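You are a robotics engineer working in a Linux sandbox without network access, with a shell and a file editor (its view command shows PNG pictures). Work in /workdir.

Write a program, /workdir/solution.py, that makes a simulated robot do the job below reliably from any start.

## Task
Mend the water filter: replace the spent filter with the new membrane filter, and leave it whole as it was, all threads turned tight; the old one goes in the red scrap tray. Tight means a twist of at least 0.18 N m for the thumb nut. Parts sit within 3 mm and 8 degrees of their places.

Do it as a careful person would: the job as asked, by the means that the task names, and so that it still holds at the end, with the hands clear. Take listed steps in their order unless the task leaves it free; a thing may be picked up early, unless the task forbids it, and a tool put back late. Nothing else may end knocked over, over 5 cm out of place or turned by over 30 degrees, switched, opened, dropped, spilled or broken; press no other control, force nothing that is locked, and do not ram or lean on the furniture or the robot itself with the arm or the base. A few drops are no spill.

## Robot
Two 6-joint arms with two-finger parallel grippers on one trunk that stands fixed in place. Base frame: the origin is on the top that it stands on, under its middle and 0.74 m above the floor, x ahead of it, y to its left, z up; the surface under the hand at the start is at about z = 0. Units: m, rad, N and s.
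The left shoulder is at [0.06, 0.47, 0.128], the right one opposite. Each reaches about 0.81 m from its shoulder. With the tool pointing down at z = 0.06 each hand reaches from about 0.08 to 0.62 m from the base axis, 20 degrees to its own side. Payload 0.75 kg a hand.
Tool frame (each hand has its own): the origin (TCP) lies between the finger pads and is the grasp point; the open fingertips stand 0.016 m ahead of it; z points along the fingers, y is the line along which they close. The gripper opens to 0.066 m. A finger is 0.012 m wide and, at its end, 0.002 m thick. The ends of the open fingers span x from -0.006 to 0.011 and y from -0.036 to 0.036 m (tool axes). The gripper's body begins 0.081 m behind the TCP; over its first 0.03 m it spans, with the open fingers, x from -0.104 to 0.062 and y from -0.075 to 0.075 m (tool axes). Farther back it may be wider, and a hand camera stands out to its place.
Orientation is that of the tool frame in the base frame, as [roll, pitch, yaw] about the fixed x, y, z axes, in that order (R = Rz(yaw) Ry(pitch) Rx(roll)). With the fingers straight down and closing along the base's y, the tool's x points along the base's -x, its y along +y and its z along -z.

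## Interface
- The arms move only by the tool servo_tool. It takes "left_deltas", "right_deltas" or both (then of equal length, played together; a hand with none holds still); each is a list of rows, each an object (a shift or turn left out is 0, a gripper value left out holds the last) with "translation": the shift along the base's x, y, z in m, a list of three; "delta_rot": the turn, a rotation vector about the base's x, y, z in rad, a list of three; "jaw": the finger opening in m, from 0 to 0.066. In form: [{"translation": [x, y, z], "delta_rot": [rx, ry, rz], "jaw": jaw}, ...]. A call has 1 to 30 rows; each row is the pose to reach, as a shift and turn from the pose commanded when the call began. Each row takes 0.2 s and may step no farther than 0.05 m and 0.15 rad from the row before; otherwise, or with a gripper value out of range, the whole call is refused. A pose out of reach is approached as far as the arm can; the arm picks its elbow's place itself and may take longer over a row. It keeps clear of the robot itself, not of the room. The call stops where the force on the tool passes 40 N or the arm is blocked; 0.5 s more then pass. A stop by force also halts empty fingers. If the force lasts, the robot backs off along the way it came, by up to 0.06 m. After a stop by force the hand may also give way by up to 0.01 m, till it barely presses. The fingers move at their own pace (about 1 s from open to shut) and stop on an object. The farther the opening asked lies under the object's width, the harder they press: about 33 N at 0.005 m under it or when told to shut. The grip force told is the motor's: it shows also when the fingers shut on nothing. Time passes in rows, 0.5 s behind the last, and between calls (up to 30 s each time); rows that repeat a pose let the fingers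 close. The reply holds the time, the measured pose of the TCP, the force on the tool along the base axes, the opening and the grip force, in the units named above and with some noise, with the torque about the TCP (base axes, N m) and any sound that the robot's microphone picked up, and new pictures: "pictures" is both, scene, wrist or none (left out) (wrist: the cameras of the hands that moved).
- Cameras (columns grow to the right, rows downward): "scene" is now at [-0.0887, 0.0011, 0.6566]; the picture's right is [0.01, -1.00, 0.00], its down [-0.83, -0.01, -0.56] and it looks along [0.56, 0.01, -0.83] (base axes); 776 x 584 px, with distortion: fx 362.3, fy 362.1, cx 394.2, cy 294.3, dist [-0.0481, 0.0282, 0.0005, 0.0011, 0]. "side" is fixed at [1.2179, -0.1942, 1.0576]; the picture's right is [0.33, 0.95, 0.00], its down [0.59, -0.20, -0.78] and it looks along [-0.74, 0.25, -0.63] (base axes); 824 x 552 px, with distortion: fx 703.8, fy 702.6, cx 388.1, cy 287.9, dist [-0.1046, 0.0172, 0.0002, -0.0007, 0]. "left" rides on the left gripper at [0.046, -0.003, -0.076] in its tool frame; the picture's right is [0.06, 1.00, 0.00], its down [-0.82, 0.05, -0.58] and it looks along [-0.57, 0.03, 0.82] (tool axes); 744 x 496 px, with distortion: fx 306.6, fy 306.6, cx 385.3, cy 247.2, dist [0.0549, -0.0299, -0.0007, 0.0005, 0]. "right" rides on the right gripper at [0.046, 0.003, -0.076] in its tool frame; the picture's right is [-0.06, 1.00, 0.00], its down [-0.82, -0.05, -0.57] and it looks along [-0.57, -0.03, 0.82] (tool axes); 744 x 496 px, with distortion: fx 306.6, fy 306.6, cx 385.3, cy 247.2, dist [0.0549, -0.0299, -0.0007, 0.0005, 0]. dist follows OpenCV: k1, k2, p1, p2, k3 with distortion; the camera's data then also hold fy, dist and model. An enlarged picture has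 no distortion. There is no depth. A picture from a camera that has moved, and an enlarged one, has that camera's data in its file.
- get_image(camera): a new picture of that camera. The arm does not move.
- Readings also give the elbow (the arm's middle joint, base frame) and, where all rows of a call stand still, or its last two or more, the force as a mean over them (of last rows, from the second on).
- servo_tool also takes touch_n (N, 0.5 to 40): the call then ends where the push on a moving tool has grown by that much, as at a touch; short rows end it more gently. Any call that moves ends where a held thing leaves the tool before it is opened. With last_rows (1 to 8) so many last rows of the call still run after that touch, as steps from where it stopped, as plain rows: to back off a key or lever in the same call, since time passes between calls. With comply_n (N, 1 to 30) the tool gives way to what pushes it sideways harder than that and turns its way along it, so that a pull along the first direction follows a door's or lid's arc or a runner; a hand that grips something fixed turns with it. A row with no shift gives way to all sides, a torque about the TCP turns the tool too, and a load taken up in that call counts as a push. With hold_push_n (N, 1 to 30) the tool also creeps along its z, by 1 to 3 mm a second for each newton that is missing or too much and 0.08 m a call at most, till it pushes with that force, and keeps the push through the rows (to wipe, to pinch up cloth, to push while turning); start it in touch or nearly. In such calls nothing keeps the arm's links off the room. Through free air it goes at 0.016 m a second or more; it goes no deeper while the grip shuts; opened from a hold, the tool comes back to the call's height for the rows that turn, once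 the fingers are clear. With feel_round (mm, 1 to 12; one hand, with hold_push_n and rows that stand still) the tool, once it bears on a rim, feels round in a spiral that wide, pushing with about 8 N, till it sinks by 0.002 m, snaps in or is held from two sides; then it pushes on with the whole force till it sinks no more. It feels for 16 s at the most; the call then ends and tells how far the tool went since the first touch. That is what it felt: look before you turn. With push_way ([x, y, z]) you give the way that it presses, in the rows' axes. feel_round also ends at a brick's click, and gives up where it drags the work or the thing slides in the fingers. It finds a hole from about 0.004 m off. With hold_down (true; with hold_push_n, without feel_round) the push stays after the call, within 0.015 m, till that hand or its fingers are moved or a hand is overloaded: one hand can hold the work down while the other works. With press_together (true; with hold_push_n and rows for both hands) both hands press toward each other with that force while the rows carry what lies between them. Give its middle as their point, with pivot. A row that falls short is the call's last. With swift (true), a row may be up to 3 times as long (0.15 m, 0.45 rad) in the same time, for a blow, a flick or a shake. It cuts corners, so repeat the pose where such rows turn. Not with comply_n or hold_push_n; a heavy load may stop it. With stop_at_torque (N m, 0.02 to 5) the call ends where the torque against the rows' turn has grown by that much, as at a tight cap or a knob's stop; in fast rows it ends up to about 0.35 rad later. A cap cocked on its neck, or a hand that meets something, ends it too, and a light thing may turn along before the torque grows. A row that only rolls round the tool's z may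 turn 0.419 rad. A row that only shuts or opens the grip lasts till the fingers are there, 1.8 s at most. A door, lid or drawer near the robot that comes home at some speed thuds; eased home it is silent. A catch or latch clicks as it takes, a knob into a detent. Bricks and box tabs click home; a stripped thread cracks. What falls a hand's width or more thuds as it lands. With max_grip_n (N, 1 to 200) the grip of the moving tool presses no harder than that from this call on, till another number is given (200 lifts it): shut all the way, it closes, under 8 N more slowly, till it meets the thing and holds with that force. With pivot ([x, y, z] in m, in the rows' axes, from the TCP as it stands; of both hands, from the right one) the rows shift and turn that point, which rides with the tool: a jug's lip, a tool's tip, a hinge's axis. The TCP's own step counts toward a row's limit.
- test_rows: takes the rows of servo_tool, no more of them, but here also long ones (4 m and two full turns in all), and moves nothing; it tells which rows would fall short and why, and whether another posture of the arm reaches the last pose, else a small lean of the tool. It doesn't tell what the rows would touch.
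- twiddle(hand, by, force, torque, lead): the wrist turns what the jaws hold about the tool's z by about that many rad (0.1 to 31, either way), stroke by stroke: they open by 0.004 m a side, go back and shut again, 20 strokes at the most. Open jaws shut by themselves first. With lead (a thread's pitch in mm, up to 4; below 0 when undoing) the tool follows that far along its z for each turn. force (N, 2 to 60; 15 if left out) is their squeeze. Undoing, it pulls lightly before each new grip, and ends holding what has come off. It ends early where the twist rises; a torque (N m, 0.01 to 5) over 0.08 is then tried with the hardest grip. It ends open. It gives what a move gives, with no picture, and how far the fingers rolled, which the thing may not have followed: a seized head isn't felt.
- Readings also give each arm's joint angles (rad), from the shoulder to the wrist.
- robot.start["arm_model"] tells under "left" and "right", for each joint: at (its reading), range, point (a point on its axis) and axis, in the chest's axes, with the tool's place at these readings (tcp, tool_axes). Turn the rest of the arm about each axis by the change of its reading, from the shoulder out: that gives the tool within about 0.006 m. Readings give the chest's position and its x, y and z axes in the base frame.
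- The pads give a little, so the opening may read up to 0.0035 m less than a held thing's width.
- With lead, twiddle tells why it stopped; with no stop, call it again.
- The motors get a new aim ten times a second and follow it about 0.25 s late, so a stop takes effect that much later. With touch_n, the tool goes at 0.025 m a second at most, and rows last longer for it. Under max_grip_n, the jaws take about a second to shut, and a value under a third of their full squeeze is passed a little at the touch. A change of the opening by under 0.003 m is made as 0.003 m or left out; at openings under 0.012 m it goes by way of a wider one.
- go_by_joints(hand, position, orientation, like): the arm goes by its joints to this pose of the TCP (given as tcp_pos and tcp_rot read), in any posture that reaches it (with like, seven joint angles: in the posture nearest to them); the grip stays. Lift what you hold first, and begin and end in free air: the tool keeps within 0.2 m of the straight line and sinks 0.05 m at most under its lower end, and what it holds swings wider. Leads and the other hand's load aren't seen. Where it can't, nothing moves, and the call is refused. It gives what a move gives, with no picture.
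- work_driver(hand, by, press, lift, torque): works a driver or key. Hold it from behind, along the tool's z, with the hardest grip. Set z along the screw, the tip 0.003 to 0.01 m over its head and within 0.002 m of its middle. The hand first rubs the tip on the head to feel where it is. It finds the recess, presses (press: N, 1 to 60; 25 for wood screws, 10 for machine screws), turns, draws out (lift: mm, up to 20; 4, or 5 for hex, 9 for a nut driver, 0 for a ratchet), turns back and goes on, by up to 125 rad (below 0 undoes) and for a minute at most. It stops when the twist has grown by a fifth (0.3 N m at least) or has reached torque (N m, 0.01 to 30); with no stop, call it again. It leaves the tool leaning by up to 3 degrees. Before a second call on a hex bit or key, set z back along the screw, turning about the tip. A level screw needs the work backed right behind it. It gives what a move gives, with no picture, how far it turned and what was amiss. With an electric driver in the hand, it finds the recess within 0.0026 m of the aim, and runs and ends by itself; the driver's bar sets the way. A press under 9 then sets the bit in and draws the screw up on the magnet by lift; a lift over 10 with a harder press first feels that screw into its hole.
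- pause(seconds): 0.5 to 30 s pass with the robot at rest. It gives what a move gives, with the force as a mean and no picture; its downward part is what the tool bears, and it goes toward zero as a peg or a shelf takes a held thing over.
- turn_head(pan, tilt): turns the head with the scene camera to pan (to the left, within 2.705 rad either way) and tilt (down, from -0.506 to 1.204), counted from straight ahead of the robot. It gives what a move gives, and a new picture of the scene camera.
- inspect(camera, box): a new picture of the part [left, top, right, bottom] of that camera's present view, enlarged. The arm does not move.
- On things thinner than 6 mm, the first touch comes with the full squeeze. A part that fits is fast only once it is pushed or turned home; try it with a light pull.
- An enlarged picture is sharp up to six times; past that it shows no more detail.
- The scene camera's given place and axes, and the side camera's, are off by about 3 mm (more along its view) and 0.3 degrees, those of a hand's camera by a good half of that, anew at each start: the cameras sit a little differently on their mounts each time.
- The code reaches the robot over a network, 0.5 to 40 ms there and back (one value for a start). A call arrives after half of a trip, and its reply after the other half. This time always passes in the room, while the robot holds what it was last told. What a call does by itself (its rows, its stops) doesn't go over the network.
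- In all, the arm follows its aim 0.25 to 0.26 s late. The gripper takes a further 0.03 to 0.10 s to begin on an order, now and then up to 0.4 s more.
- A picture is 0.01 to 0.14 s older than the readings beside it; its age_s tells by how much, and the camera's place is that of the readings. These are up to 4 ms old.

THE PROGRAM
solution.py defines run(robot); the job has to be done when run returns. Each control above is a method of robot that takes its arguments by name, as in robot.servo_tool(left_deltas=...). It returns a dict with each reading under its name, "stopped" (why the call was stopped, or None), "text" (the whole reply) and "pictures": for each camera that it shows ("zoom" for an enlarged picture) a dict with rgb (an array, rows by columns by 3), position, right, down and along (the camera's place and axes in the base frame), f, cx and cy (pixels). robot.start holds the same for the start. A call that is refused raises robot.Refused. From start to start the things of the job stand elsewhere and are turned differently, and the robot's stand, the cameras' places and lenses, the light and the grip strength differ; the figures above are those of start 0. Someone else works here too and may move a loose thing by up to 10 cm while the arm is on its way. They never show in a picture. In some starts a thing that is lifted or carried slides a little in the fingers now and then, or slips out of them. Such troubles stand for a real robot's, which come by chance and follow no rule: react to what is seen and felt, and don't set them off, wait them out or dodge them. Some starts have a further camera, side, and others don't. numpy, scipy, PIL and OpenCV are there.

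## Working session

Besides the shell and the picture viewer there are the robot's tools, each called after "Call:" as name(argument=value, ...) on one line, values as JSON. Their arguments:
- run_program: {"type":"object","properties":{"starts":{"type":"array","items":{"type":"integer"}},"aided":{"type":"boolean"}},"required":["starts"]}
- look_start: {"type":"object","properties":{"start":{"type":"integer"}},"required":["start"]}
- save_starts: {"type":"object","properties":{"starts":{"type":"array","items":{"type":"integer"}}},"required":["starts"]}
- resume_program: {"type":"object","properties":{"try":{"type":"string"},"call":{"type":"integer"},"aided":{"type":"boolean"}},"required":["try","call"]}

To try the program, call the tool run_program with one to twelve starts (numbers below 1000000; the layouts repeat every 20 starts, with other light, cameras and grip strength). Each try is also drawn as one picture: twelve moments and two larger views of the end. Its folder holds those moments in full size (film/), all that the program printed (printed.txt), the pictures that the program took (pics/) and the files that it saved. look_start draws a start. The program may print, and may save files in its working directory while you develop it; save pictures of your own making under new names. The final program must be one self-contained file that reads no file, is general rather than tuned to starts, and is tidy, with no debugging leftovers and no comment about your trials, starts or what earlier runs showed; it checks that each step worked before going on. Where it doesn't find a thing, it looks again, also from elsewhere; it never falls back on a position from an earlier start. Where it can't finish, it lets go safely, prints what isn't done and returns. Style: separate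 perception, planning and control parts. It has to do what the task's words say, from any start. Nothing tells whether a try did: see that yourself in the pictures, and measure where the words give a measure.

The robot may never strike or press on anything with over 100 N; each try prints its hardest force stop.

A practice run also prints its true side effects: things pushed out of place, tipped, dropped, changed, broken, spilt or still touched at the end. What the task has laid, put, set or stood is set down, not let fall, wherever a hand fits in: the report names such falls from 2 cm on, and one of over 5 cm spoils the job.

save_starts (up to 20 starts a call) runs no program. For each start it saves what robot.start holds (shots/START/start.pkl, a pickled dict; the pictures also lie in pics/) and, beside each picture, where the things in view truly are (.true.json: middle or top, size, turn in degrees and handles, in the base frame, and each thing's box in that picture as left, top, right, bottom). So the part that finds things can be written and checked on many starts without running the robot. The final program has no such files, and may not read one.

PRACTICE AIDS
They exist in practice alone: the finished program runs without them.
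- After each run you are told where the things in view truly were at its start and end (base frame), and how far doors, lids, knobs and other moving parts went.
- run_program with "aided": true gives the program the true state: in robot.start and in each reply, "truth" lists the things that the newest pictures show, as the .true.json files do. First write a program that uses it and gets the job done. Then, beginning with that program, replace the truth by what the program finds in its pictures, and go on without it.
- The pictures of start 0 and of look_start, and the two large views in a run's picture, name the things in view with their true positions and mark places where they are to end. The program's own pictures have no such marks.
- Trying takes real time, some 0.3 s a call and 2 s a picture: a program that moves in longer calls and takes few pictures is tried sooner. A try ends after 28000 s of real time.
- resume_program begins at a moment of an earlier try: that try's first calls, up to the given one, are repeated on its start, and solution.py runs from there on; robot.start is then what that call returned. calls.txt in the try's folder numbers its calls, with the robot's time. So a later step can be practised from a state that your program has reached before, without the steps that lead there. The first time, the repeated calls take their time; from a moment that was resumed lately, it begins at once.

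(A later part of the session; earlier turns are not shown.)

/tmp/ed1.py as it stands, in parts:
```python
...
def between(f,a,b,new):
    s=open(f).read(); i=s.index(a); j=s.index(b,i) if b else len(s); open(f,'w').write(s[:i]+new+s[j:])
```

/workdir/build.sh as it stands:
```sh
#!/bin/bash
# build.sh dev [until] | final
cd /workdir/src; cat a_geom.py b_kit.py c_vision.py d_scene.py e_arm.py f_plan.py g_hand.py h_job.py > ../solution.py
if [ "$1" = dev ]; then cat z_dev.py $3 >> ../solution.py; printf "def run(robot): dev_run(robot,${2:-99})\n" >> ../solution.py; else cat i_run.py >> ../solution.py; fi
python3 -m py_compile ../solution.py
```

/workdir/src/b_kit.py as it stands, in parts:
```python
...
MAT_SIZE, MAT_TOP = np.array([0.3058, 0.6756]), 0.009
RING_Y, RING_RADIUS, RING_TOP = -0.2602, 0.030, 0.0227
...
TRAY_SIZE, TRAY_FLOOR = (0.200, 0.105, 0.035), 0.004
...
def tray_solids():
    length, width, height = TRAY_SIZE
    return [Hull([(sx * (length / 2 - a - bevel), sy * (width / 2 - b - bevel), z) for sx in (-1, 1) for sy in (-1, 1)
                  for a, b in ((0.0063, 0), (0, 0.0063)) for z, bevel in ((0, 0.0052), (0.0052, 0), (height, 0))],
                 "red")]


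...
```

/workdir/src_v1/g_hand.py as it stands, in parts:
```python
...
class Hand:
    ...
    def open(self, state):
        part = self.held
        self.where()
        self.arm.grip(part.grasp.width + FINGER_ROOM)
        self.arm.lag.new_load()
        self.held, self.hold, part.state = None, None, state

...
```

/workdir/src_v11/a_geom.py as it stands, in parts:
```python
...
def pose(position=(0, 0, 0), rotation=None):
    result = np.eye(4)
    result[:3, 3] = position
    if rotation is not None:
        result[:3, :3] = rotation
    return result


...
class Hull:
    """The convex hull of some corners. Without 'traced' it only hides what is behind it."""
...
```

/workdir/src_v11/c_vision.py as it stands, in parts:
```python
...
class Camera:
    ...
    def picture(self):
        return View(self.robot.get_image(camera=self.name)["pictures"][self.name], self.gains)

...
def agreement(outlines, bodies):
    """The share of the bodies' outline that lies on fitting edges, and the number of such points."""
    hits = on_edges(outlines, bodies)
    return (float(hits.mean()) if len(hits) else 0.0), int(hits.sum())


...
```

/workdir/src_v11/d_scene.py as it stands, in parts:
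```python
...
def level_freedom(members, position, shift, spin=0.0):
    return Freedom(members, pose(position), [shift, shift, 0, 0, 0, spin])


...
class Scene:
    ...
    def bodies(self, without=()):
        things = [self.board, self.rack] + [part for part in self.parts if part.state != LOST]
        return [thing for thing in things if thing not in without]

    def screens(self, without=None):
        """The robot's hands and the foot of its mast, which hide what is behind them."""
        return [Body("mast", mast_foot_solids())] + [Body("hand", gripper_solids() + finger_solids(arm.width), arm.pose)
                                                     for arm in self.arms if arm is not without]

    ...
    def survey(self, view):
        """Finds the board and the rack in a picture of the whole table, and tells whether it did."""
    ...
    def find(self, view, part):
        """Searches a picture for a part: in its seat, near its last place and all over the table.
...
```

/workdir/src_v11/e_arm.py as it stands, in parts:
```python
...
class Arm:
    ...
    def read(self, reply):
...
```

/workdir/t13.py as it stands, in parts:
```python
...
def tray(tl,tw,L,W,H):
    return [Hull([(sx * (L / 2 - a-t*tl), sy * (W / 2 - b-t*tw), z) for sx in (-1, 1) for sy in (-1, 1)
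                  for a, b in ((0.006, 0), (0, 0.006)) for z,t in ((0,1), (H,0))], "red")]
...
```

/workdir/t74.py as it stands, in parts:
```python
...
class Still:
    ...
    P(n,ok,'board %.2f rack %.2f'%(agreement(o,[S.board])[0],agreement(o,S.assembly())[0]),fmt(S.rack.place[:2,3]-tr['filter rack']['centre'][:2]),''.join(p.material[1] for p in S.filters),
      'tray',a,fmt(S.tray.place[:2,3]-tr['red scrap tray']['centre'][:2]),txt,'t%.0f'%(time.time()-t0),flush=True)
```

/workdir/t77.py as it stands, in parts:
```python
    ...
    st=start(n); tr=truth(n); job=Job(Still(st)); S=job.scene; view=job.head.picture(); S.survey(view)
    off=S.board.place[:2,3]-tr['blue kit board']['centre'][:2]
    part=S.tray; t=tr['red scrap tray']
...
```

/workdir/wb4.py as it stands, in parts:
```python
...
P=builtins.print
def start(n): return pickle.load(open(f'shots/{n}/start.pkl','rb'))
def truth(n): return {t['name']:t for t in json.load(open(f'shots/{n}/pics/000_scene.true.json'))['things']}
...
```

```bash
cd /workdir/src; python3 - <<'EOF'
exec(open('/tmp/ed1.py').read())
between('b_kit.py','def tray_solids():','BLADE = ','''def tray_solids():
    length, width, height = TRAY_SIZE
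    corner, foot = 0.0063, 0.0052
    return [Hull([(sx * (length / 2 - a - inset), sy * (width / 2 - b - inset), z) for sx in (-1, 1) for sy in (-1, 1)
                  for a, b in ((corner, 0), (0, corner)) for z, inset in ((0, foot), (foot, 0), (height, 0))], "red")]


''')
EOF
awk 'length>120' *.py | head; cd ..; cat > t82.py <<'EOF'
exec(open('t74.py').read().split("ns=[n")[0])
ns=[n for n in sorted(map(int,os.listdir('shots')))][int(B[0])::2]
for n in ns:
    st=start(n); tr=truth(n); job=Job(Still(st)); S=job.scene; view=job.head.picture(); S.survey(view)
    off=S.board.place[:2,3]-tr['blue kit board']['centre'][:2]
    for part, y in ((S.tray, -RING_Y), (S.fresh, RING_Y)): part.place = S.board.place @ pose((0, y, MAT_TOP))
    a=S.find(view,S.tray); S.tray.state=LOOSE
    o=fit([(view,S.bodies()+S.screens())],[level_freedom([S.tray],S.tray.centre,0.002,0.02)],(3,),[S.tray])
    P(n,a,'%.2f %d'%agreement(o,[S.tray]),fmt(S.tray.place[:2,3]-off-tr['red scrap tray']['centre'][:2]),flush=True)
EOF
export OMP_NUM_THREADS=1; (timeout 570 python3 t82.py 0 > v/a.txt 2>&1 & timeout 570 python3 t82.py 1 > v/b.txt 2>&1; wait); cat v/a.txt v/b.txt | wc -l;  cat v/a.txt v/b.txt | sort -k3 -n | head -12; cat v/a.txt v/b.txt | awk '{s+=$3} END{print s/NR}'
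```

```text
DROPS={0:[('new filter',7,9),('clamp bar',5,5)],1:[('spent filter',6,7),('clamp bar',9,6)],2:[('right pipe link',1,6),('new filter',7,11)],3:[('left pipe link',2,6),('spent filter',6,10),('clamp bar',5,6)],
       4:[('new filter',7,7),('right pipe link',15,6)],5:[('spent filter',6,5),('left pipe link',14,6),('left thumb nut',3,6)]}
    k=min(k,len(kw[key])-3); rows=[dict(r) for r in kw[key][:k+2]]; rows[k-1]['jaw']=min(0.066,JOB.hands[key[:-7]].arm.width+0.02)
    r=dict(_ga(s,'servo_tool')(**{key:rows})); r['stopped']='stopped (test drop in row %d of %d)'%(k,len(kw[key])); T('   !! TEST DROP'); return r
        pickle.dump(dict(step=k+1,n=REC.n,clock=r['clock'],at=np.r_[r['left_tcp_pos'],r['right_tcp_pos']],state=state(JOB)),open(f'/workdir/ck/{number}_{os.path.basename(os.getcwd())[:3]}_{k+1}.ck','wb'))
    _n[0]+=1; r=_survey(s,view); T('survey',_n[0],r,fmt(s.rack.place[:3,3]),view.gains,view.told[:3,2].round(2)); return r and _n[0]>FAIL_FIRST
        s._r=robot; s.start=robot.start; s.Refused=robot.Refused; s.n=0; s.tag=''; s.t0=time.time(); s.clock=robot.start['clock']; s.truth=None
        q['pictures']={c:{k:(v if k!='rgb' else cv2.imencode('.png',v)[1]) for k,v in p.items()} for c,p in (r.get('pictures') or {}).items()}
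    d=dict(colours=[p.material for p in S.filters],board=S.board.place,rack=S.rack.place,parts={p.name:(p.place,p.state) for p in S.parts},
           scene={k:v for k,v in vars(S).items() if isinstance(v,(float,int,np.ndarray))},room=[b.place for b in job.bar_room],
161
644 True 0.63 47 [0.9 2.2]
636 True 0.75 51 [1.0 -0.9]
525 True 0.76 52 [-0.7 -1.4]
504 True 0.77 48 [-0.2 2.0]
7 True 0.78 60 [-1.1 -1.3]
512 True 0.79 54 [-0.4 -1.0]
529 True 0.79 61 [-0.7 -1.2]
545 True 0.79 61 [0.6 -1.1]
547 True 0.79 56 [1.1 -0.9]
606 True 0.79 56 [1.8 -1.2]
666 True 0.79 55 [-1.0 -0.8]
611 True 0.80 61 [-0.2 -1.1]
0.877267
```

```bash
cd /workdir; cat v/a.txt v/b.txt | grep -c False; grep -h "scrap tray" runs/022_start*/trace.txt | grep look | head -20; ls runs | cut -c1-3 | uniq -c | tail
```

```text
0
     12 012
      1 013
     12 014
     12 018
     12 019
     12 020
     12 021
      6 022
     12 023
      4 026
```

```bash
cd /workdir; cat src/g_hand.py
```

```text
# ======================================================================================
# Control: a hand that sees. It looks, takes, carries, lines up, inserts and lets go
# ======================================================================================

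def tolerance(aside, height, tilt, spin):
    return np.array([aside * MM, aside * MM, height * MM, tilt * DEG, tilt * DEG, spin * DEG])


ROUGH, FINE = tolerance(2.0, 2.5, 1.5, 2.0), tolerance(0.8, 1.3, 1.0, 1.0)
GAP = 0.004
# Forces that are tried one after the other, in newtons
TOUCH, NUDGE, PULL = (3, 4.5), (3, 5, 8), (3, 5, 8, 12, 16)


class Hand:
    def __init__(self, robot, side, scene):
        self.side, self.scene = side, scene
        self.arm = Arm(robot, side, scene.arms)
        self.planner = Planner(scene, self.arm)
        self.camera = Camera(robot, side)
        self.mount = self.told_mount = inverse(self.arm.told(self.arm.joints)) @ self.camera.first_place
        self.held, self.hold, self.first_hold = None, None, None
        self.view, self.fingers, self.outlines = None, None, []
        self.home = pose((0.24, 0.37 * self.arm.sign, 0.30), pointing_down(0))

    def calibrate(self):
        """Finds how the camera sits on the hand from its picture of the open fingers."""
        view = self.camera.picture()
        fingers = Body("fingers", finger_solids(self.arm.width, traced=True))
        for reach in (40, 20, 60):
            view.place = self.told_mount
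            freedom = Freedom([view], view.place, [2 * MM, 2 * MM, 3 * MM] + [0.2 * DEG] * 3)
            sweep(view, [fingers], freedom, reach)
            if agreement(fit([(view, [fingers])], [freedom], (8, 4, 2)), [fingers])[0] > 0.8:
                self.mount = view.place
                break
        self.locate(view)

    def look(self, *parts):
        """Takes a picture, and corrects the hand's place, the held part's and these parts' by it.
        Tells whether the surroundings were seen as expected."""
        return self.locate(self.camera.picture(), parts)

    def locate(self, view, parts=()):
        scene, chain = self.scene, self.arm.chain
        self.view, self.fingers = view, Body("fingers", finger_solids(self.arm.width))
        self.ride(self.arm.pose)
        bodies = scene.bodies() + scene.screens(self.arm) + [self.fingers]
        free = lambda: [self.freedom_of(part, part in parts) for part in scene.parts
                        if part.state == LOOSE or part is self.held or part in parts or part is scene.bar]
        riders = [self.fingers] + [self.held] * (self.held is not None)
        found = Sighting(scene, view, bodies, riders, chain.doubt(self.arm.joints), free).search()
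        if found:
            if found.surprising:
                chain.distrust()
            chain.learn(self.arm.joints, self.fingers.place, found.cover)
            self.outlines, scene.rack_doubt = found.outlines, 0.5 * MM
        else:
            wanted = [self.freedom_of(part, True) for part in scene.parts if part is self.held or part in parts]
            self.outlines = fit([(view, bodies)], wanted, (24, 12, 6, 3)) if wanted else []
        self.update_hold(bodies)
        return found is not None

    def update_hold(self, bodies):
        """Notes where the held part was seen; if it was not, searches for how far it has slid and swung."""
        part = self.held
        if part and not self.sees(part):
            pads, expected = self.fingers.place @ pose(PAD), self.fingers.place @ self.hold
            best = (0.5, expected)
            for swing in sorted(np.arange(-48, 50, 8) * DEG, key=abs):
                part.place = pads @ pose(rotation=turn(EY * swing)) @ inverse(pads) @ expected
                sweep(self.view, bodies, Freedom([part], pads, [2 * MM, 0, 6 * MM, 0, 4 * DEG, 0]), 40, [part])
                outlines = fit([(self.view, bodies)], [self.freedom_of(part, True)], (6, 3), [part])
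                share, count = agreement(outlines, [part])
                if count >= 25 and share - 0.1 * (swing != 0) > best[0]:
                    best = (share, part.place)
                if best[0] > 0.7:
                    break
            part.place = best[1]
        self.hold = part and inverse(self.fingers.place) @ part.place

    def ride(self, tool):
        """Puts all that moves with the hand where it is at this pose of the tool."""
        self.fingers.place, self.view.place = tool, tool @ self.mount
        if self.held:
            self.held.place = tool @ self.hold

    def freedom_of(self, part, wanted):
        if part is self.held:
            tool = self.fingers.place
            return Freedom([part], tool @ pose(PAD), [1.0 * MM, 0.5 * MM, 1.0 * MM, 1 * DEG, 2 * DEG, 1 * DEG])
        if part.state == HELD:
            return Freedom([part], part.place, [1.5 * MM, 0.3 * MM, 0.3 * MM, 0.1 * DEG, 0.3 * DEG, 0.3 * DEG])
        if part.state == LOOSE:
            doubt = 4 * MM if wanted else 0.5 * MM
            return level_freedom([part], part.centre, doubt, 0 if part.round and part.stands else 12 * doubt)
        if part in self.scene.in_slots():
            return Freedom([part], part.place, [0.5 * MM, 0.5 * MM, 0, 0.2 * DEG, 0.2 * DEG, 0])
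        climb = 0.5 * MM * wanted
        return Freedom([part], part.place, [0.5 * MM, 0.5 * MM, climb, 0, 0, 0 if part.round else 0.2 * DEG])

    def sees(self, part):
        share, count = agreement(self.outlines, [part])
        return share > 0.35 and count >= 12

    def confirm(self, part):
        """Makes sure that the last picture, or else a new one, shows a part in its place."""
        if not self.sees(part):
            self.look(part)
        if not self.sees(part):
            part.state = LOST
            raise Trouble(f"the {part.name} is not seen in its place")

    def where(self):
        """The place of the held part."""
        self.held.place = self.arm.pose @ self.hold
        return self.held.place

    def height(self):
        return self.where()[2, 3]

    def load(self, jaw=None):
        return self.planner.load(max(self.arm.width, jaw or 0), self.held, self.hold)

    def go(self, goal, jaw=None):
        """Travels to a pose of the tool, clear of everything."""
        self.arm.follow(self.planner.route(goal, self.load(jaw)), jaw)
        self.check()

    def rest(self):
        if norm((self.home - self.arm.pose)[:3, 3]) > 0.03:
            self.go(self.home)

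    def look_at(self, point, headings, *parts):
        viewpoint = self.planner.viewpoint(point, headings, self.load())
        if norm(difference(viewpoint, self.arm.pose) * np.repeat([1, 0.1], 3)) > 0.012:
            self.go(viewpoint)
        return self.look(*parts)

    @property
    def snapped(self):
        """Whether the part that the hand last lifted has since been heard to snap home."""
        return "snap" in self.arm.heard

    @property
    def holds(self):
        """Whether the fingers' opening suits the held part."""
        return abs(self.arm.width - self.held.grasp.width + 0.003) < 0.006

    @property
    def swung(self):
        """Whether the held part has turned so far in the fingers that it had better be taken afresh."""
        return norm(difference(self.hold, self.first_hold)[3:]) > 6 * DEG

    def check(self):
        """Makes sure that the held part is still between the fingers."""
        part = self.held
        if part and not self.holds:
            self.let_go(LOST)
            raise Trouble(f"the {part.name} is not in the fingers")

    def steer(self, goal, point, within, look):
        """Looks and corrects till a point of the tool is where goal() has it; goal() uses the last look()."""
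        for _ in range(4):
            look()
            miss = np.abs(self.arm.miss(goal(), point, within)[0]).max()
            if miss > 8:
                self.arm.move(goal())
            else:
                self.arm.settle(goal(), point, within)
                self.check()
                if miss < 5:
                    return

    def surround(self, part, grip, shut=False):
        """Brings the open fingers down on both sides of a part, or the shut ones down on it."""
        if grip is None:
            raise Trouble(f"the {self.side} hand has no grip on the {part.name}")
        goal = lambda height: drawn_back(part.place @ grip, height)
        above = 0.011 + np.max((apply(part.place, part.points) - apply(goal(0), PAD)) @ (goal(1) - goal(0))[:3, 3])
        self.go(goal(max(HOVER, above)), 0 if shut else part.grasp.width + FINGER_ROOM)
        self.look(part)
        self.confirm(part)
        self.arm.move(goal(above), 0.08)
        self.steer(lambda: goal(above), PAD, ROUGH, lambda: self.look(part))
        self.confirm(part)
        self.arm.move(goal(0))
        self.arm.settle(goal(0), PAD, FINE)
        if (self.arm.pose - goal(0))[2, 3] > 0.003:
            raise Trouble(f"the fingers do not get down round the {part.name}")

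    def close_on(self, part):
        self.arm.grip(0)
        self.arm.lag.new_load()
        hold = inverse(self.arm.pose) @ part.place
        self.held, self.hold = part, shifted(hold, -EY * apply(hold, EZ * part.grasp.height)[1])
        self.first_hold, part.state = self.hold, HELD
        self.check()

    def take(self, part, grip):
        self.surround(part, grip)
        self.close_on(part)
        self.draw_out()

    def drag(self, bar, hook, shift):
        """Slides the bar, with the shut fingertips pressed lightly into one of its holes; they have play there."""
        self.surround(bar, hook, shut=True)
        hooked = raised(bar.place @ hook, -0.008)
        self.arm.move(hooked, 0.02, free=False)
        bar.place, bar.state = shifted(bar.place, shift), LOST
        self.arm.move(shifted(hooked, shift + 0.008 * unit(shift)), 0.03, free=False)
        self.retreat()

    def let_go(self, state):
        """Opens the fingers, and notes in what state that leaves the part."""
        part = self.held
        self.where()
        self.arm.grip(part.grasp.width + FINGER_ROOM)
        self.arm.lag.new_load()
        self.held, self.hold, part.state = None, None, state

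    def retreat(self):
        goal = self.planner.way_out(self.held is not None)
        if goal is not None:
            self.arm.move(goal, 0.08)

    def carry(self, place):
        self.go(place @ inverse(self.hold))

    def bring(self, place, speed=0.05, free=True):
        """Moves the held part straight to a place."""
        self.arm.move(place @ inverse(self.hold), speed, free=free)
        self.check()

    def line_up(self, place, within, look):
        """Brings the held part to where place() has it."""
        self.steer(lambda: place() @ inverse(self.hold), self.hold[:3, 3], within, look)

    def press(self, level, forces, stall=0.2 * MM):
        """Pushes or pulls the held part towards a height, with the next force each time that it moves by
        less than 'stall' for each newton. Tells whether it got there or snapped home."""
        way = np.sign(level - self.height())
        for force in forces:
            for _ in range(10):
                before = self.height()
                self.arm.push(way * force * EZ)
                self.check()
                moved = way * (self.height() - before)
                if way * (self.held.level(way) - level) > 0 or (way < 0 and self.snapped):
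                    return True
                if moved < stall * force:
                    break
        return False

    def draw_out(self):
        """Lifts the held part straight out of its seat, or off the top that it stands on."""
        part, start = self.held, self.where()
        self.scene.rack_doubt = 2 * MM
        stages = 3 if self.scene.engaged(part) else 1
        for rise in np.linspace(0, lift_of(part), stages + 1)[1:]:
            self.bring(raised(start, rise), 0.03 if stages > 1 else 0.05, free=False)
            level = start[2, 3] + rise - 0.006
            if self.height() < level and not self.press(level, PULL):
                raise Trouble(f"the {part.name} is stuck")
        self.arm.heard = ""
        self.look()

    def set_down(self, place, *parts):
        """Sets the held part on a flat top, at place(), lets go, and sees where it stands."""
        self.carry(raised(place(), HOVER))
        self.look(*parts)
        for other in parts:
            self.confirm(other)
        self.bring(raised(place(), GAP))
        self.line_up(lambda: raised(place(), GAP), ROUGH, self.look)
        self.press(place()[2, 3] - 0.008, TOUCH)
        self.leave(place()[2, 3], LOOSE)

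    def leave(self, height, state):
        """Lets go of a part that stands at this height, draws back and looks at it."""
        part = self.held
        self.let_go(state)
        part.place = upright((*part.place[:2, 3], height), yaw_of(part.place))
        self.retreat()
        self.look(part)

    def feel_in(self, place, look):
        """Lines the held part up over its seat, place(), and dabs it down till it begins to enter."""
        part, entry = self.held, self.held.entry
        over = lambda gap: raised(place(), entry.height + gap - place()[2, 3])
        spin = entry.play / 2 / entry.span / DEG if entry.span else 1.5
        within = tolerance(entry.play / 2 / MM, 1.5, 0.5 if part is self.scene.bar else 0.8, spin)
        groping = Groping(entry)
        self.carry(over(0.025))
        if not look() and not look():
            raise Trouble("the rack is not seen in its place")
        for attempt in range(14):
            step = groping.next_step()
            goal = lambda: self.arm.before_push(nudged(over(0), step), GAP)
            self.bring(goal(), free=attempt == 0)
            self.line_up(goal, within, look)
            self.scene.rack_doubt = 1 * MM
            sank = self.press(entry.height - 0.004, TOUCH, stall=0.05 * MM)
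            tried = difference(self.where(), place())
            if sank:
                self.look()
                if self.scene.engaged(part):
                    return
            if self.swung:
                raise Trouble(f"the {part.name} has swung in the fingers")
            groping.missed(tried)
        raise Trouble(f"the {part.name} does not go in")

    def push_home(self, place, forces):
        """Lowers a part that has begun to enter to the height of its seat, and presses it on."""
        home = place[2, 3]
        seat = upright((*self.where()[:2, 3], home), yaw_of(self.where()))
        while self.height() > home + 0.006 and not self.snapped:
            level = self.height() - 0.004
            self.bring(raised(seat, max(level - home - 0.005, 0.002)), free=False)
            if self.height() > level and not self.press(level, NUDGE):
                break
        self.press(home - 0.004, forces)
        self.look()
        if self.height() > home + 0.002:
            part = self.held
            self.draw_out()
            raise Trouble(f"the {part.name} does not go home")

    def back_off(self):
        """Gets free after a trouble: leaves a part that is in its seat there, and rises into free air."""
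        if self.held:
            self.arm.grip(0)
            self.where()
            if not self.holds or self.scene.engaged(self.held):
                self.let_go(FITTED if self.holds else LOST)
        if self.arm.pose[2, 3] < self.home[2, 3] - HOVER:
            self.retreat()
        self.arm.lag = Lag()
        if not self.arm.anchored:
            self.arm.anchor()
```

```bash
cd /workdir; cp -r src src_v12; ./build.sh final; cp solution.py v/final_v12.py; ./build.sh dev 99; tail -3 solution.py; df -h /workdir | tail -1
```

```text
        T('checkpoint',k+1)
    print('calls',REC.n,'clock',REC.clock,'real %.0f'%(time.time()-REC.t0))
def run(robot): dev_run(robot,99)
/dev/vda        252G  5.7G   76G   7% /
```

Call:
run_program(starts=[134,617,500,604,624,644,664,679,505,512,640,665])

```text
start 134: the program ran to its end; ended at 1026 s after 698 calls; force stops 0; side effects: none; picture: runs/030_start134/film.png
truly, at the start (base frame, m): sediment filter middle [0.32, 0.09, 0.098], turned -90.0 degrees; carbon filter middle [0.32, 0.027, 0.098], turned -90.0 degrees; new membrane filter middle [0.31, -0.265, 0.084], turned -90.0 degrees; polishing filter middle [0.32, -0.099, 0.098], turned -90.0 degrees; clamp bar middle [0.32, -0.005, 0.153], turned -90.0 degrees; thumb nut middle [0.32, 0.145, 0.166], turned -90.0 degrees; pipe link middle [0.32, 0.058, 0.175], turned -90.0 degrees; thumb nut middle [0.32, -0.155, 0.166], turned -90.0 degrees; pipe link middle [0.32, -0.068, 0.175], turned -90.0 degrees; spent filter middle [0.32, -0.036, 0.098], turned -90.0 degrees; filter scrap top [0.31, 0.263, 0.013], turned -90.0 degrees; filter rack middle [0.32, -0.005, 0.093], turned -90.0 degrees; blue kit board middle [0.31, -0.005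, 0.012], turned -90.0 degrees; red scrap tray middle [0.31, 0.263, 0.027], turned -90.0 degrees; filter leaflet middle [0.578, 0.325, 0.133], turned -93.0 degrees
truly, at the end (base frame, m): sediment filter middle [0.322, 0.09, 0.098], turned -90.0 degrees; carbon filter middle [0.322, 0.028, 0.098], turned -90.0 degrees; new membrane filter middle [0.322, -0.036, 0.098], turned -92.0 degrees; polishing filter middle [0.323, -0.099, 0.098], turned -90.0 degrees; clamp bar middle [0.323, -0.003, 0.153], turned -90.0 degrees; thumb nut middle [0.322, 0.146, 0.166], turned -72.0 degrees; pipe link middle [0.322, 0.059, 0.175], turned -90.0 degrees; thumb nut middle [0.323, -0.154, 0.166], turned -178.0 degrees; pipe link middle [0.323, -0.067, 0.175], turned -89.0 degrees; spent filter middle [0.31, 0.266, 0.088], turned -90.0 degrees; filter scrap top [0.311, 0.263, 0.013], turned -90.0 degrees; red scrap tray middle [0.311, 0.263, 0.027], turned -90.0 degrees; filter leaflet middle [0.578, 0.325, 0.133], turned -93.0 degrees
The right thumb nut is tight: 0.33 N m.
The left thumb nut is tight: 0.33 N m.
calls 698 clock 1025.5 real 5230

start 617: the program ran to its end; ended at 1032 s after 711 calls; force stops 0; side effects: none; picture: runs/030_start617/film.png
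truly, at the start (base frame, m): sediment filter middle [0.32, 0.09, 0.098], turned -90.0 degrees; carbon filter middle [0.32, 0.027, 0.098], turned -90.0 degrees; new membrane filter middle [0.354, -0.233, 0.084], turned 38.0 degrees; polishing filter middle [0.32, -0.099, 0.098], turned -90.0 degrees; clamp bar middle [0.32, -0.005, 0.153], turned -90.0 degrees; thumb nut middle [0.32, 0.145, 0.166], turned -90.0 degrees; pipe link middle [0.32, 0.058, 0.175], turned -90.0 degrees; thumb nut middle [0.32, -0.155, 0.166], turned -90.0 degrees; pipe link middle [0.32, -0.068, 0.175], turned -90.0 degrees; spent filter middle [0.32, -0.036, 0.098], turned -90.0 degrees; filter scrap top [0.31, 0.263, 0.013], turned -90.0 degrees; filter rack middle [0.32, -0.005, 0.093], turned -90.0 degrees; blue kit board middle [0.31, -0.005, 0.012], turned -90.0 degrees; red scrap tray middle [0.31, 0.263, 0.027], turned -90.0 degrees; filter leaflet middle [0.58, 0.315, 0.133], turned -89.0 degrees
truly, at the end (base frame, m): sediment filter middle [0.322, 0.09, 0.098], turned -90.0 degrees; carbon filter middle [0.322, 0.027, 0.098], turned -90.0 degrees; new membrane filter middle [0.321, -0.036, 0.098], turned -90.0 degrees; polishing filter middle [0.322, -0.099, 0.098], turned -90.0 degrees; clamp bar middle [0.321, -0.005, 0.153], turned -90.0 degrees; thumb nut middle [0.322, 0.146, 0.166], turned -60.0 degrees; pipe link middle [0.322, 0.059, 0.175], turned -90.0 degrees; thumb nut middle [0.322, -0.154, 0.166], turned -156.0 degrees; pipe link middle [0.322, -0.067, 0.175], turned -89.0 degrees; spent filter middle [0.31, 0.265, 0.088], turned -90.0 degrees; filter scrap top [0.311, 0.263, 0.013], turned -90.0 degrees; red scrap tray middle [0.311, 0.263, 0.027],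 turned -90.0 degrees; filter leaflet middle [0.58, 0.315, 0.133], turned -89.0 degrees
The right thumb nut is tight: 0.27 N m.
The left thumb nut is tight: 0.32 N m.
calls 711 clock 1031.8 real 5209

start 500: the program ran to its end; ended at 1052 s after 735 calls; force stops 0; side effects: none; picture: runs/030_start500/film.png
truly, at the start (base frame, m): sediment filter middle [0.32, 0.09, 0.098], turned -90.0 degrees; carbon filter middle [0.32, 0.027, 0.098], turned -90.0 degrees; new membrane filter middle [0.31, -0.265, 0.084], turned -90.0 degrees; polishing filter middle [0.32, -0.099, 0.098], turned -90.0 degrees; clamp bar middle [0.32, -0.005, 0.153], turned -90.0 degrees; thumb nut middle [0.32, 0.145, 0.166], turned -90.0 degrees; pipe link middle [0.32, 0.058, 0.175], turned -90.0 degrees; thumb nut middle [0.32, -0.155, 0.166], turned -90.0 degrees; pipe link middle [0.32, -0.068, 0.175], turned -90.0 degrees; spent filter middle [0.32, -0.036, 0.098], turned -90.0 degrees; filter scrap top [0.31, 0.263, 0.013], turned -90.0 degrees; filter rack middle [0.32, -0.005, 0.093], turned -90.0 degrees; red scrap tray middle [0.31, 0.263, 0.027], turned -90.0 degrees; blue kit board middle [0.31, -0.005, 0.012], turned -90.0 degrees; filter leaflet middle [0.583, 0.344, 0.133], turned -91.0 degrees
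truly, at the end (base frame, m): sediment filter middle [0.322, 0.09, 0.098], turned -90.0 degrees; carbon filter middle [0.322, 0.027, 0.098], turned -90.0 degrees; new membrane filter middle [0.321, -0.036, 0.098], turned -93.0 degrees; polishing filter middle [0.322, -0.099, 0.098], turned -90.0 degrees; clamp bar middle [0.323, -0.004, 0.153], turned -90.0 degrees; thumb nut middle [0.322, 0.146, 0.166], turned -64.0 degrees; pipe link middle [0.322, 0.059, 0.175], turned -90.0 degrees; thumb nut middle [0.322, -0.154, 0.166], turned 171.0 degrees; pipe link middle [0.322, -0.067, 0.175], turned -90.0 degrees; spent filter middle [0.309, 0.263, 0.088], turned -90.0 degrees; filter scrap top [0.31, 0.263, 0.013], turned -90.0 degrees; red scrap tray middle [0.31, 0.263, 0.027], turned -90.0 degrees; filter leaflet middle [0.583, 0.344, 0.133], turned -91.0 degrees
The right thumb nut is tight: 0.35 N m.
The left thumb nut is tight: 0.32 N m.
calls 735 clock 1051.8 real 5525

start 604: the program ran to its end; ended at 1066 s after 731 calls; force stops 0; side effects: none; picture: runs/030_start604/film.png
truly, at the start (base frame, m): sediment filter middle [0.32, 0.04, 0.098], turned -90.0 degrees; carbon filter middle [0.32, -0.023, 0.098], turned -90.0 degrees; new membrane filter middle [0.31, -0.315, 0.084], turned -90.0 degrees; polishing filter middle [0.32, -0.149, 0.098], turned -90.0 degrees; clamp bar middle [0.32, -0.055, 0.153], turned -90.0 degrees; thumb nut middle [0.32, 0.095, 0.166], turned -90.0 degrees; pipe link middle [0.32, 0.008, 0.175], turned -90.0 degrees; thumb nut middle [0.32, -0.205, 0.166], turned -90.0 degrees; pipe link middle [0.32, -0.118, 0.175], turned -90.0 degrees; spent filter middle [0.32, -0.086, 0.098], turned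 -90.0 degrees; filter scrap top [0.31, 0.213, 0.013], turned -90.0 degrees; filter rack middle [0.32, -0.055, 0.093], turned -90.0 degrees; blue kit board middle [0.31, -0.055, 0.012], turned -90.0 degrees; filter leaflet middle [0.575, 0.299, 0.133], turned -88.0 degrees; red scrap tray middle [0.31, 0.213, 0.027], turned -90.0 degrees
truly, at the end (base frame, m): sediment filter middle [0.321, 0.041, 0.098], turned -90.0 degrees; carbon filter middle [0.321, -0.022, 0.098], turned -90.0 degrees; new membrane filter middle [0.321, -0.085, 0.098], turned -90.0 degrees; polishing filter middle [0.321, -0.148, 0.098], turned -90.0 degrees; clamp bar middle [0.32, -0.054, 0.153], turned -90.0 degrees; thumb nut middle [0.321, 0.097, 0.166], turned -61.0 degrees; pipe link middle [0.321, 0.01, 0.175], turned -90.0 degrees; thumb nut middle [0.321, -0.203, 0.166], turned -165.0 degrees; pipe link middle [0.321, -0.116, 0.175], turned -90.0 degrees; spent filter middle [0.31, 0.214, 0.088], turned -90.0 degrees; filter scrap top [0.31, 0.213, 0.013], turned -90.0 degrees; red scrap tray middle [0.31, 0.213, 0.027], turned -90.0 degrees; filter leaflet middle [0.575, 0.299, 0.133], turned -88.0 degrees; filter rack middle [0.321, -0.053, 0.093], turned -90.0 degrees; blue kit board middle [0.31, -0.054, 0.012], turned -90.0 degrees
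The right thumb nut is tight: 0.32 N m.
The left thumb nut is tight: 0.34 N m.
calls 731 clock 1066.5 real 5233

start 624: the program ran to its end; ended at 1029 s after 717 calls; force stops 0; side effects: none; picture: runs/030_start624/film.png
truly, at the start (base frame, m): sediment filter middle [0.32, 0.04, 0.098], turned -90.0 degrees; carbon filter middle [0.32, -0.023, 0.098], turned -90.0 degrees; new membrane filter middle [0.31, -0.315, 0.084], turned -90.0 degrees; polishing filter middle [0.32, -0.149, 0.098], turned -90.0 degrees; clamp bar middle [0.32, -0.055, 0.153], turned -90.0 degrees; thumb nut middle [0.32, 0.095, 0.166], turned -90.0 degrees; pipe link middle [0.32, 0.008, 0.175], turned -90.0 degrees; thumb nut middle [0.32, -0.205, 0.166], turned -90.0 degrees; pipe link middle [0.32, -0.118, 0.175], turned -90.0 degrees; spent filter middle [0.32, -0.086, 0.098], turned -90.0 degrees; filter scrap top [0.31, 0.213, 0.013], turned -90.0 degrees; filter rack middle [0.32, -0.055, 0.093], turned -90.0 degrees; red scrap tray middle [0.31, 0.213, 0.027], turned -90.0 degrees; blue kit board middle [0.31, -0.055, 0.012], turned -90.0 degrees; filter leaflet middle [0.575, 0.299, 0.133], turned -88.0 degrees
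truly, at the end (base frame, m): sediment filter middle [0.321, 0.04, 0.098], turned -90.0 degrees; carbon filter middle [0.321, -0.023, 0.098], turned -90.0 degrees; new membrane filter middle [0.321, -0.086, 0.098], turned -89.0 degrees; polishing filter middle [0.321, -0.149, 0.098], turned -90.0 degrees; clamp bar middle [0.322, -0.054, 0.153], turned -90.0 degrees; thumb nut middle [0.321, 0.096, 0.166], turned -61.0 degrees; pipe link middle [0.321, 0.009, 0.175], turned -90.0 degrees; thumb nut middle [0.321, -0.204, 0.166], turned -167.0 degrees; pipe link middle [0.321, -0.117, 0.175], turned -89.0 degrees; spent filter middle [0.309, 0.213, 0.088], turned -91.0 degrees; filter scrap top [0.31, 0.213, 0.013], turned -90.0 degrees; red scrap tray middle [0.31, 0.213, 0.027], turned -90.0 degrees; filter leaflet middle [0.575, 0.299, 0.133], turned -88.0 degrees; filter rack middle [0.321, -0.054, 0.093], turned -90.0 degrees; blue kit board middle [0.31, -0.055, 0.012], turned -90.0 degrees
The right thumb nut is tight: 0.35 N m.
The left thumb nut is tight: 0.34 N m.
calls 717 clock 1029.5 real 5009

start 644: the program ran to its end; ended at 1125 s after 769 calls; force stops 0; side effects: none; picture: runs/030_start644/film.png
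truly, at the start (base frame, m): sediment filter middle [0.32, 0.04, 0.098], turned -90.0 degrees; carbon filter middle [0.32, -0.023, 0.098], turned -90.0 degrees; new membrane filter middle [0.31, -0.315, 0.084], turned -90.0 degrees; polishing filter middle [0.32, -0.149, 0.098], turned -90.0 degrees; clamp bar middle [0.32, -0.055, 0.153], turned -90.0 degrees; thumb nut middle [0.32, 0.095, 0.166], turned -90.0 degrees; pipe link middle [0.32, 0.008, 0.175], turned -90.0 degrees; thumb nut middle [0.32, -0.205, 0.166], turned -90.0 degrees; pipe link middle [0.32, -0.118, 0.175], turned -90.0 degrees; spent filter middle [0.32, -0.086, 0.098], turned -90.0 degrees; filter scrap top [0.31, 0.213, 0.013], turned -90.0 degrees; filter rack middle [0.32, -0.055, 0.093], turned -90.0 degrees; red scrap tray middle [0.31, 0.213, 0.027], turned -90.0 degrees; blue kit board middle [0.31, -0.055, 0.012], turned -90.0 degrees; filter leaflet middle [0.575, 0.299, 0.133], turned -88.0 degrees
truly, at the end (base frame, m): sediment filter middle [0.322, 0.041, 0.098], turned -90.0 degrees; carbon filter middle [0.322, -0.022, 0.098], turned -90.0 degrees; new membrane filter middle [0.321, -0.086, 0.098], turned -90.0 degrees; polishing filter middle [0.322, -0.148, 0.098], turned -90.0 degrees; clamp bar middle [0.321, -0.055, 0.153], turned -90.0 degrees; thumb nut middle [0.321, 0.096, 0.166], turned -57.0 degrees; pipe link middle [0.322, 0.009, 0.175], turned -90.0 degrees; thumb nut middle [0.322, -0.204, 0.166], turned -151.0 degrees; pipe link middle [0.322, -0.117, 0.175], turned -90.0 degrees; spent filter middle [0.306, 0.218, 0.088], turned -90.0 degrees; filter scrap top [0.31, 0.213, 0.013], turned -90.0 degrees; red scrap tray middle [0.31, 0.213, 0.027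], turned -90.0 degrees; filter leaflet middle [0.575, 0.299, 0.133], turned -88.0 degrees; filter rack middle [0.322, -0.054, 0.093], turned -90.0 degrees; blue kit board middle [0.31, -0.055, 0.012], turned -90.0 degrees
While trying to put the new filter in: the new filter is not seen in its place.
The right thumb nut is tight: 0.33 N m.
The left thumb nut is tight: 0.31 N m.
While trying to push the right pipe link on: the right pipe link is not seen in its place.
calls 769 clock 1124.5 real 5441

start 664: the program ran to its end; ended at 1084 s after 741 calls; force stops 0; side effects: none; picture: runs/030_start664/film.png
truly, at the start (base frame, m): sediment filter middle [0.32, 0.04, 0.098], turned -90.0 degrees; carbon filter middle [0.32, -0.023, 0.098], turned -90.0 degrees; new membrane filter middle [0.31, -0.315, 0.084], turned -90.0 degrees; polishing filter middle [0.32, -0.149, 0.098], turned -90.0 degrees; clamp bar middle [0.32, -0.055, 0.153], turned -90.0 degrees; thumb nut middle [0.32, 0.095, 0.166], turned -90.0 degrees; pipe link middle [0.32, 0.008, 0.175], turned -90.0 degrees; thumb nut middle [0.32, -0.205, 0.166], turned -90.0 degrees; pipe link middle [0.32, -0.118, 0.175], turned -90.0 degrees; spent filter middle [0.32, -0.086, 0.098], turned -90.0 degrees; filter scrap top [0.31, 0.213, 0.013], turned -90.0 degrees; red scrap tray middle [0.31, 0.213, 0.027], turned -90.0 degrees; filter rack middle [0.32, -0.055, 0.093], turned -90.0 degrees; blue kit board middle [0.31, -0.055, 0.012], turned -90.0 degrees; filter leaflet middle [0.575, 0.299, 0.133], turned -88.0 degrees
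truly, at the end (base frame, m): sediment filter middle [0.321, 0.04, 0.098], turned -90.0 degrees; carbon filter middle [0.321, -0.023, 0.098], turned -90.0 degrees; new membrane filter middle [0.32, -0.086, 0.098], turned -90.0 degrees; polishing filter middle [0.32, -0.149, 0.098], turned -90.0 degrees; clamp bar middle [0.32, -0.055, 0.153], turned -90.0 degrees; thumb nut middle [0.321, 0.096, 0.166], turned -74.0 degrees; pipe link middle [0.321, 0.009, 0.175], turned -90.0 degrees; thumb nut middle [0.32, -0.204, 0.166], turned -154.0 degrees; pipe link middle [0.32, -0.117, 0.175], turned -90.0 degrees; spent filter middle [0.309, 0.214, 0.088], turned -91.0 degrees; filter scrap top [0.31, 0.213, 0.013], turned -90.0 degrees; red scrap tray middle [0.31, 0.213, 0.027], turned -90.0 degrees; filter leaflet middle [0.575, 0.299, 0.133], turned -88.0 degrees; filter rack middle [0.321, -0.054, 0.093], turned -90.0 degrees; blue kit board middle [0.31, -0.055, 0.012], turned -90.0 degrees
While trying to lift the clamp bar off: the right arm was stopped in row 5 (right hand): the held thing left the tool; the commanded pose is now the measured one.
The right thumb nut is tight: 0.34 N m.
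The left thumb nut is tight: 0.33 N m.
calls 741 clock 1084.4 real 5362

start 679: the program ran to its end; ended at 1044 s after 743 calls; force stops 0; side effects: none; picture: runs/030_start679/film.png
truly, at the start (base frame, m): sediment filter middle [0.32, 0.09, 0.098], turned -90.0 degrees; carbon filter middle [0.32, 0.027, 0.098], turned -90.0 degrees; new membrane filter middle [0.359, -0.285, 0.084], turned 151.0 degrees; polishing filter middle [0.32, -0.099, 0.098], turned -90.0 degrees; clamp bar middle [0.32, -0.005, 0.153], turned -90.0 degrees; thumb nut middle [0.32, 0.145, 0.166], turned -90.0 degrees; pipe link middle [0.32, 0.058, 0.175], turned -90.0 degrees; thumb nut middle [0.32, -0.155, 0.166], turned -90.0 degrees; pipe link middle [0.32, -0.068, 0.175], turned -90.0 degrees; spent filter middle [0.32, -0.036, 0.098], turned -90.0 degrees; filter scrap top [0.31, 0.263, 0.013], turned -90.0 degrees; filter rack middle [0.32, -0.005, 0.093], turned -90.0 degrees; blue kit board middle [0.31, -0.005, 0.012], turned -90.0 degrees; red scrap tray middle [0.31, 0.263, 0.027], turned -90.0 degrees; filter leaflet middle [0.585, 0.339, 0.133], turned -90.0 degrees
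truly, at the end (base frame, m): sediment filter middle [0.32, 0.089, 0.098], turned -91.0 degrees; carbon filter middle [0.32, 0.027, 0.098], turned -90.0 degrees; new membrane filter middle [0.32, -0.037, 0.098], turned -93.0 degrees; polishing filter middle [0.32, -0.099, 0.098], turned -90.0 degrees; clamp bar middle [0.32, -0.006, 0.153], turned -90.0 degrees; thumb nut middle [0.32, 0.145, 0.166], turned -78.0 degrees; pipe link middle [0.32, 0.058, 0.175], turned -90.0 degrees; thumb nut middle [0.32, -0.155, 0.166], turned -176.0 degrees; pipe link middle [0.32, -0.068, 0.175], turned -89.0 degrees; spent filter middle [0.306, 0.267, 0.088], turned -90.0 degrees; filter scrap top [0.31, 0.263, 0.013], turned -90.0 degrees; red scrap tray middle [0.31, 0.263, 0.027], turned -90.0 degrees; filter leaflet middle [0.585, 0.339, 0.133], turned -90.0 degrees
The right thumb nut is tight: 0.34 N m.
The left thumb nut is tight: 0.35 N m.
calls 743 clock 1043.6 real 5412

start 505: the program ran to its end; ended at 1040 s after 723 calls; force stops 0; side effects: none; picture: runs/030_start505/film.png
truly, at the start (base frame, m): sediment filter middle [0.32, 0.09, 0.098], turned -90.0 degrees; carbon filter middle [0.32, 0.027, 0.098], turned -90.0 degrees; new membrane filter middle [0.31, -0.265, 0.084], turned -90.0 degrees; polishing filter middle [0.32, -0.099, 0.098], turned -90.0 degrees; clamp bar middle [0.32, -0.005, 0.153], turned -90.0 degrees; thumb nut middle [0.32, 0.145, 0.166], turned -90.0 degrees; pipe link middle [0.32, 0.058, 0.175], turned -90.0 degrees; thumb nut middle [0.32, -0.155, 0.166], turned -90.0 degrees; pipe link middle [0.32, -0.068, 0.175], turned -90.0 degrees; spent filter middle [0.32, -0.036, 0.098], turned -90.0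 degrees; filter scrap top [0.31, 0.263, 0.013], turned -90.0 degrees; filter rack middle [0.32, -0.005, 0.093], turned -90.0 degrees; blue kit board middle [0.31, -0.005, 0.012], turned -90.0 degrees; red scrap tray middle [0.31, 0.263, 0.027], turned -90.0 degrees; filter leaflet middle [0.574, 0.324, 0.133], turned -92.0 degrees
truly, at the end (base frame, m): sediment filter middle [0.321, 0.09, 0.098], turned -90.0 degrees; carbon filter middle [0.321, 0.027, 0.098], turned -90.0 degrees; new membrane filter middle [0.321, -0.036, 0.098], turned -90.0 degrees; polishing filter middle [0.321, -0.099, 0.098], turned -90.0 degrees; clamp bar middle [0.322, -0.004, 0.153], turned -90.0 degrees; thumb nut middle [0.321, 0.145, 0.166], turned -56.0 degrees; pipe link middle [0.321, 0.058, 0.175], turned -90.0 degrees; thumb nut middle [0.321, -0.155, 0.166], turned 179.0 degrees; pipe link middle [0.321, -0.068, 0.175], turned -90.0 degrees; spent filter middle [0.31, 0.266, 0.088], turned -91.0 degrees; filter scrap top [0.31, 0.263, 0.013], turned -90.0 degrees; red scrap tray middle [0.31, 0.263, 0.027], turned -90.0 degrees; filter leaflet middle [0.574, 0.324, 0.133], turned -92.0 degrees
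The right thumb nut is tight: 0.33 N m.
The left thumb nut is tight: 0.32 N m.
calls 723 clock 1039.7 real 5323

start 512: the program ran to its end; ended at 1089 s after 757 calls; force stops 0; side effects: none; picture: runs/030_start512/film.png
truly, at the start (base frame, m): sediment filter middle [0.32, 0.09, 0.098], turned -90.0 degrees; carbon filter middle [0.32, 0.027, 0.098], turned -90.0 degrees; new membrane filter middle [0.31, -0.265, 0.084], turned -90.0 degrees; polishing filter middle [0.32, -0.099, 0.098], turned -90.0 degrees; clamp bar middle [0.32, -0.005, 0.153], turned -90.0 degrees; thumb nut middle [0.32, 0.145, 0.166], turned -90.0 degrees; pipe link middle [0.32, 0.058, 0.175], turned -90.0 degrees; thumb nut middle [0.32, -0.155, 0.166], turned -90.0 degrees; pipe link middle [0.32, -0.068, 0.175], turned -90.0 degrees; spent filter middle [0.32, -0.036, 0.098], turned -90.0 degrees; filter scrap top [0.31, 0.263, 0.013], turned -90.0 degrees; filter rack middle [0.32, -0.005, 0.093], turned -90.0 degrees; blue kit board middle [0.31, -0.005, 0.012], turned -90.0 degrees; red scrap tray middle [0.31, 0.263, 0.027], turned -90.0 degrees; filter leaflet middle [0.57, 0.321, 0.133], turned -91.0 degrees
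truly, at the end (base frame, m): sediment filter middle [0.323, 0.089, 0.098], turned -90.0 degrees; carbon filter middle [0.322, 0.026, 0.098], turned -90.0 degrees; new membrane filter middle [0.321, -0.037, 0.098], turned -90.0 degrees; polishing filter middle [0.322, -0.1, 0.098], turned -90.0 degrees; clamp bar middle [0.321, -0.006, 0.153], turned -90.0 degrees; thumb nut middle [0.322, 0.145, 0.166], turned -77.0 degrees; pipe link middle [0.322, 0.058, 0.175], turned -90.0 degrees; thumb nut middle [0.322, -0.155, 0.166], turned -176.0 degrees; pipe link middle [0.322, -0.068, 0.175], turned -89.0 degrees; spent filter middle [0.308, 0.266, 0.088], turned -90.0 degrees; filter scrap top [0.311, 0.263, 0.013], turned -90.0 degrees; red scrap tray middle [0.311, 0.263, 0.027], turned -90.0 degrees; filter leaflet middle [0.57, 0.321, 0.133], turned -91.0 degrees
While trying to lift the clamp bar off: the right arm was stopped in row 5 (right hand): the held thing left the tool; the commanded pose is now the measured one.
The right thumb nut is tight: 0.32 N m.
The left thumb nut is tight: 0.32 N m.
calls 757 clock 1089.4 real 5710

start 640: the program ran to its end; ended at 1037 s after 746 calls; force stops 0; side effects: none; picture: runs/030_start640/film.png
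truly, at the start (base frame, m): sediment filter middle [0.32, 0.09, 0.098], turned -90.0 degrees; carbon filter middle [0.32, 0.027, 0.098], turned -90.0 degrees; new membrane filter middle [0.31, -0.265, 0.084], turned -90.0 degrees; polishing filter middle [0.32, -0.099, 0.098], turned -90.0 degrees; clamp bar middle [0.32, -0.005, 0.153], turned -90.0 degrees; thumb nut middle [0.32, 0.145, 0.166], turned -90.0 degrees; pipe link middle [0.32, 0.058, 0.175], turned -90.0 degrees; thumb nut middle [0.32, -0.155, 0.166], turned -90.0 degrees; pipe link middle [0.32, -0.068, 0.175], turned -90.0 degrees; spent filter middle [0.32, -0.036, 0.098], turned -90.0 degrees; filter scrap top [0.31, 0.263, 0.013], turned -90.0 degrees; filter rack middle [0.32, -0.005, 0.093], turned -90.0 degrees; blue kit board middle [0.31, -0.005, 0.012], turned -90.0 degrees; red scrap tray middle [0.31, 0.263, 0.027], turned -90.0 degrees; filter leaflet middle [0.583, 0.344, 0.133], turned -91.0 degrees
truly, at the end (base frame, m): sediment filter middle [0.321, 0.09, 0.098], turned -90.0 degrees; carbon filter middle [0.321, 0.026, 0.098], turned -90.0 degrees; new membrane filter middle [0.321, -0.036, 0.098], turned -90.0 degrees; polishing filter middle [0.321, -0.1, 0.098], turned -90.0 degrees; clamp bar middle [0.32, -0.006, 0.153], turned -90.0 degrees; thumb nut middle [0.321, 0.145, 0.166], turned -76.0 degrees; pipe link middle [0.321, 0.058, 0.175], turned -90.0 degrees; thumb nut middle [0.321, -0.155, 0.166], turned -176.0 degrees; pipe link middle [0.321, -0.068, 0.175], turned -89.0 degrees; spent filter middle [0.31, 0.265, 0.088], turned -91.0 degrees; filter scrap top [0.31, 0.263, 0.013], turned -90.0 degrees; red scrap tray middle [0.31, 0.263, 0.027], turned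 -90.0 degrees; filter leaflet middle [0.583, 0.344, 0.133], turned -91.0 degrees
The right thumb nut is tight: 0.32 N m.
The left thumb nut is tight: 0.33 N m.
calls 746 clock 1036.9 real 5282

start 665: the program ran to its end; ended at 1013 s after 725 calls; force stops 0; side effects: none; picture: runs/030_start665/film.png
truly, at the start (base frame, m): sediment filter middle [0.32, 0.09, 0.098], turned -90.0 degrees; carbon filter middle [0.32, 0.027, 0.098], turned -90.0 degrees; new membrane filter middle [0.31, -0.265, 0.084], turned -90.0 degrees; polishing filter middle [0.32, -0.099, 0.098], turned -90.0 degrees; clamp bar middle [0.32, -0.005, 0.153], turned -90.0 degrees; thumb nut middle [0.32, 0.145, 0.166], turned -90.0 degrees; pipe link middle [0.32, 0.058, 0.175], turned -90.0 degrees; thumb nut middle [0.32, -0.155, 0.166], turned -90.0 degrees; pipe link middle [0.32, -0.068, 0.175], turned -90.0 degrees; spent filter middle [0.32, -0.036, 0.098], turned -90.0 degrees; filter scrap top [0.31, 0.263, 0.013], turned -90.0 degrees; filter rack middle [0.32, -0.005, 0.093], turned -90.0 degrees; blue kit board middle [0.31, -0.005, 0.012], turned -90.0 degrees; red scrap tray middle [0.31, 0.263, 0.027], turned -90.0 degrees; filter leaflet middle [0.574, 0.324, 0.133], turned -92.0 degrees
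truly, at the end (base frame, m): sediment filter middle [0.32, 0.092, 0.098], turned -90.0 degrees; carbon filter middle [0.32, 0.029, 0.098], turned -90.0 degrees; new membrane filter middle [0.32, -0.034, 0.098], turned -91.0 degrees; polishing filter middle [0.321, -0.097, 0.098], turned -90.0 degrees; clamp bar middle [0.321, -0.002, 0.153], turned -90.0 degrees; thumb nut middle [0.32, 0.147, 0.166], turned -60.0 degrees; pipe link middle [0.32, 0.06, 0.175], turned -90.0 degrees; thumb nut middle [0.321, -0.153, 0.166], turned -175.0 degrees; pipe link middle [0.321, -0.066, 0.175], turned -89.0 degrees; spent filter middle [0.309, 0.265, 0.088], turned -90.0 degrees; filter scrap top [0.31, 0.264, 0.013], turned -90.0 degrees; red scrap tray middle [0.31, 0.264, 0.027], turned -90.0 degrees; filter leaflet middle [0.574, 0.324, 0.133], turned -92.0 degrees
The right thumb nut is tight: 0.36 N m.
The left thumb nut is tight: 0.34 N m.
calls 725 clock 1013.5 real 5111
```

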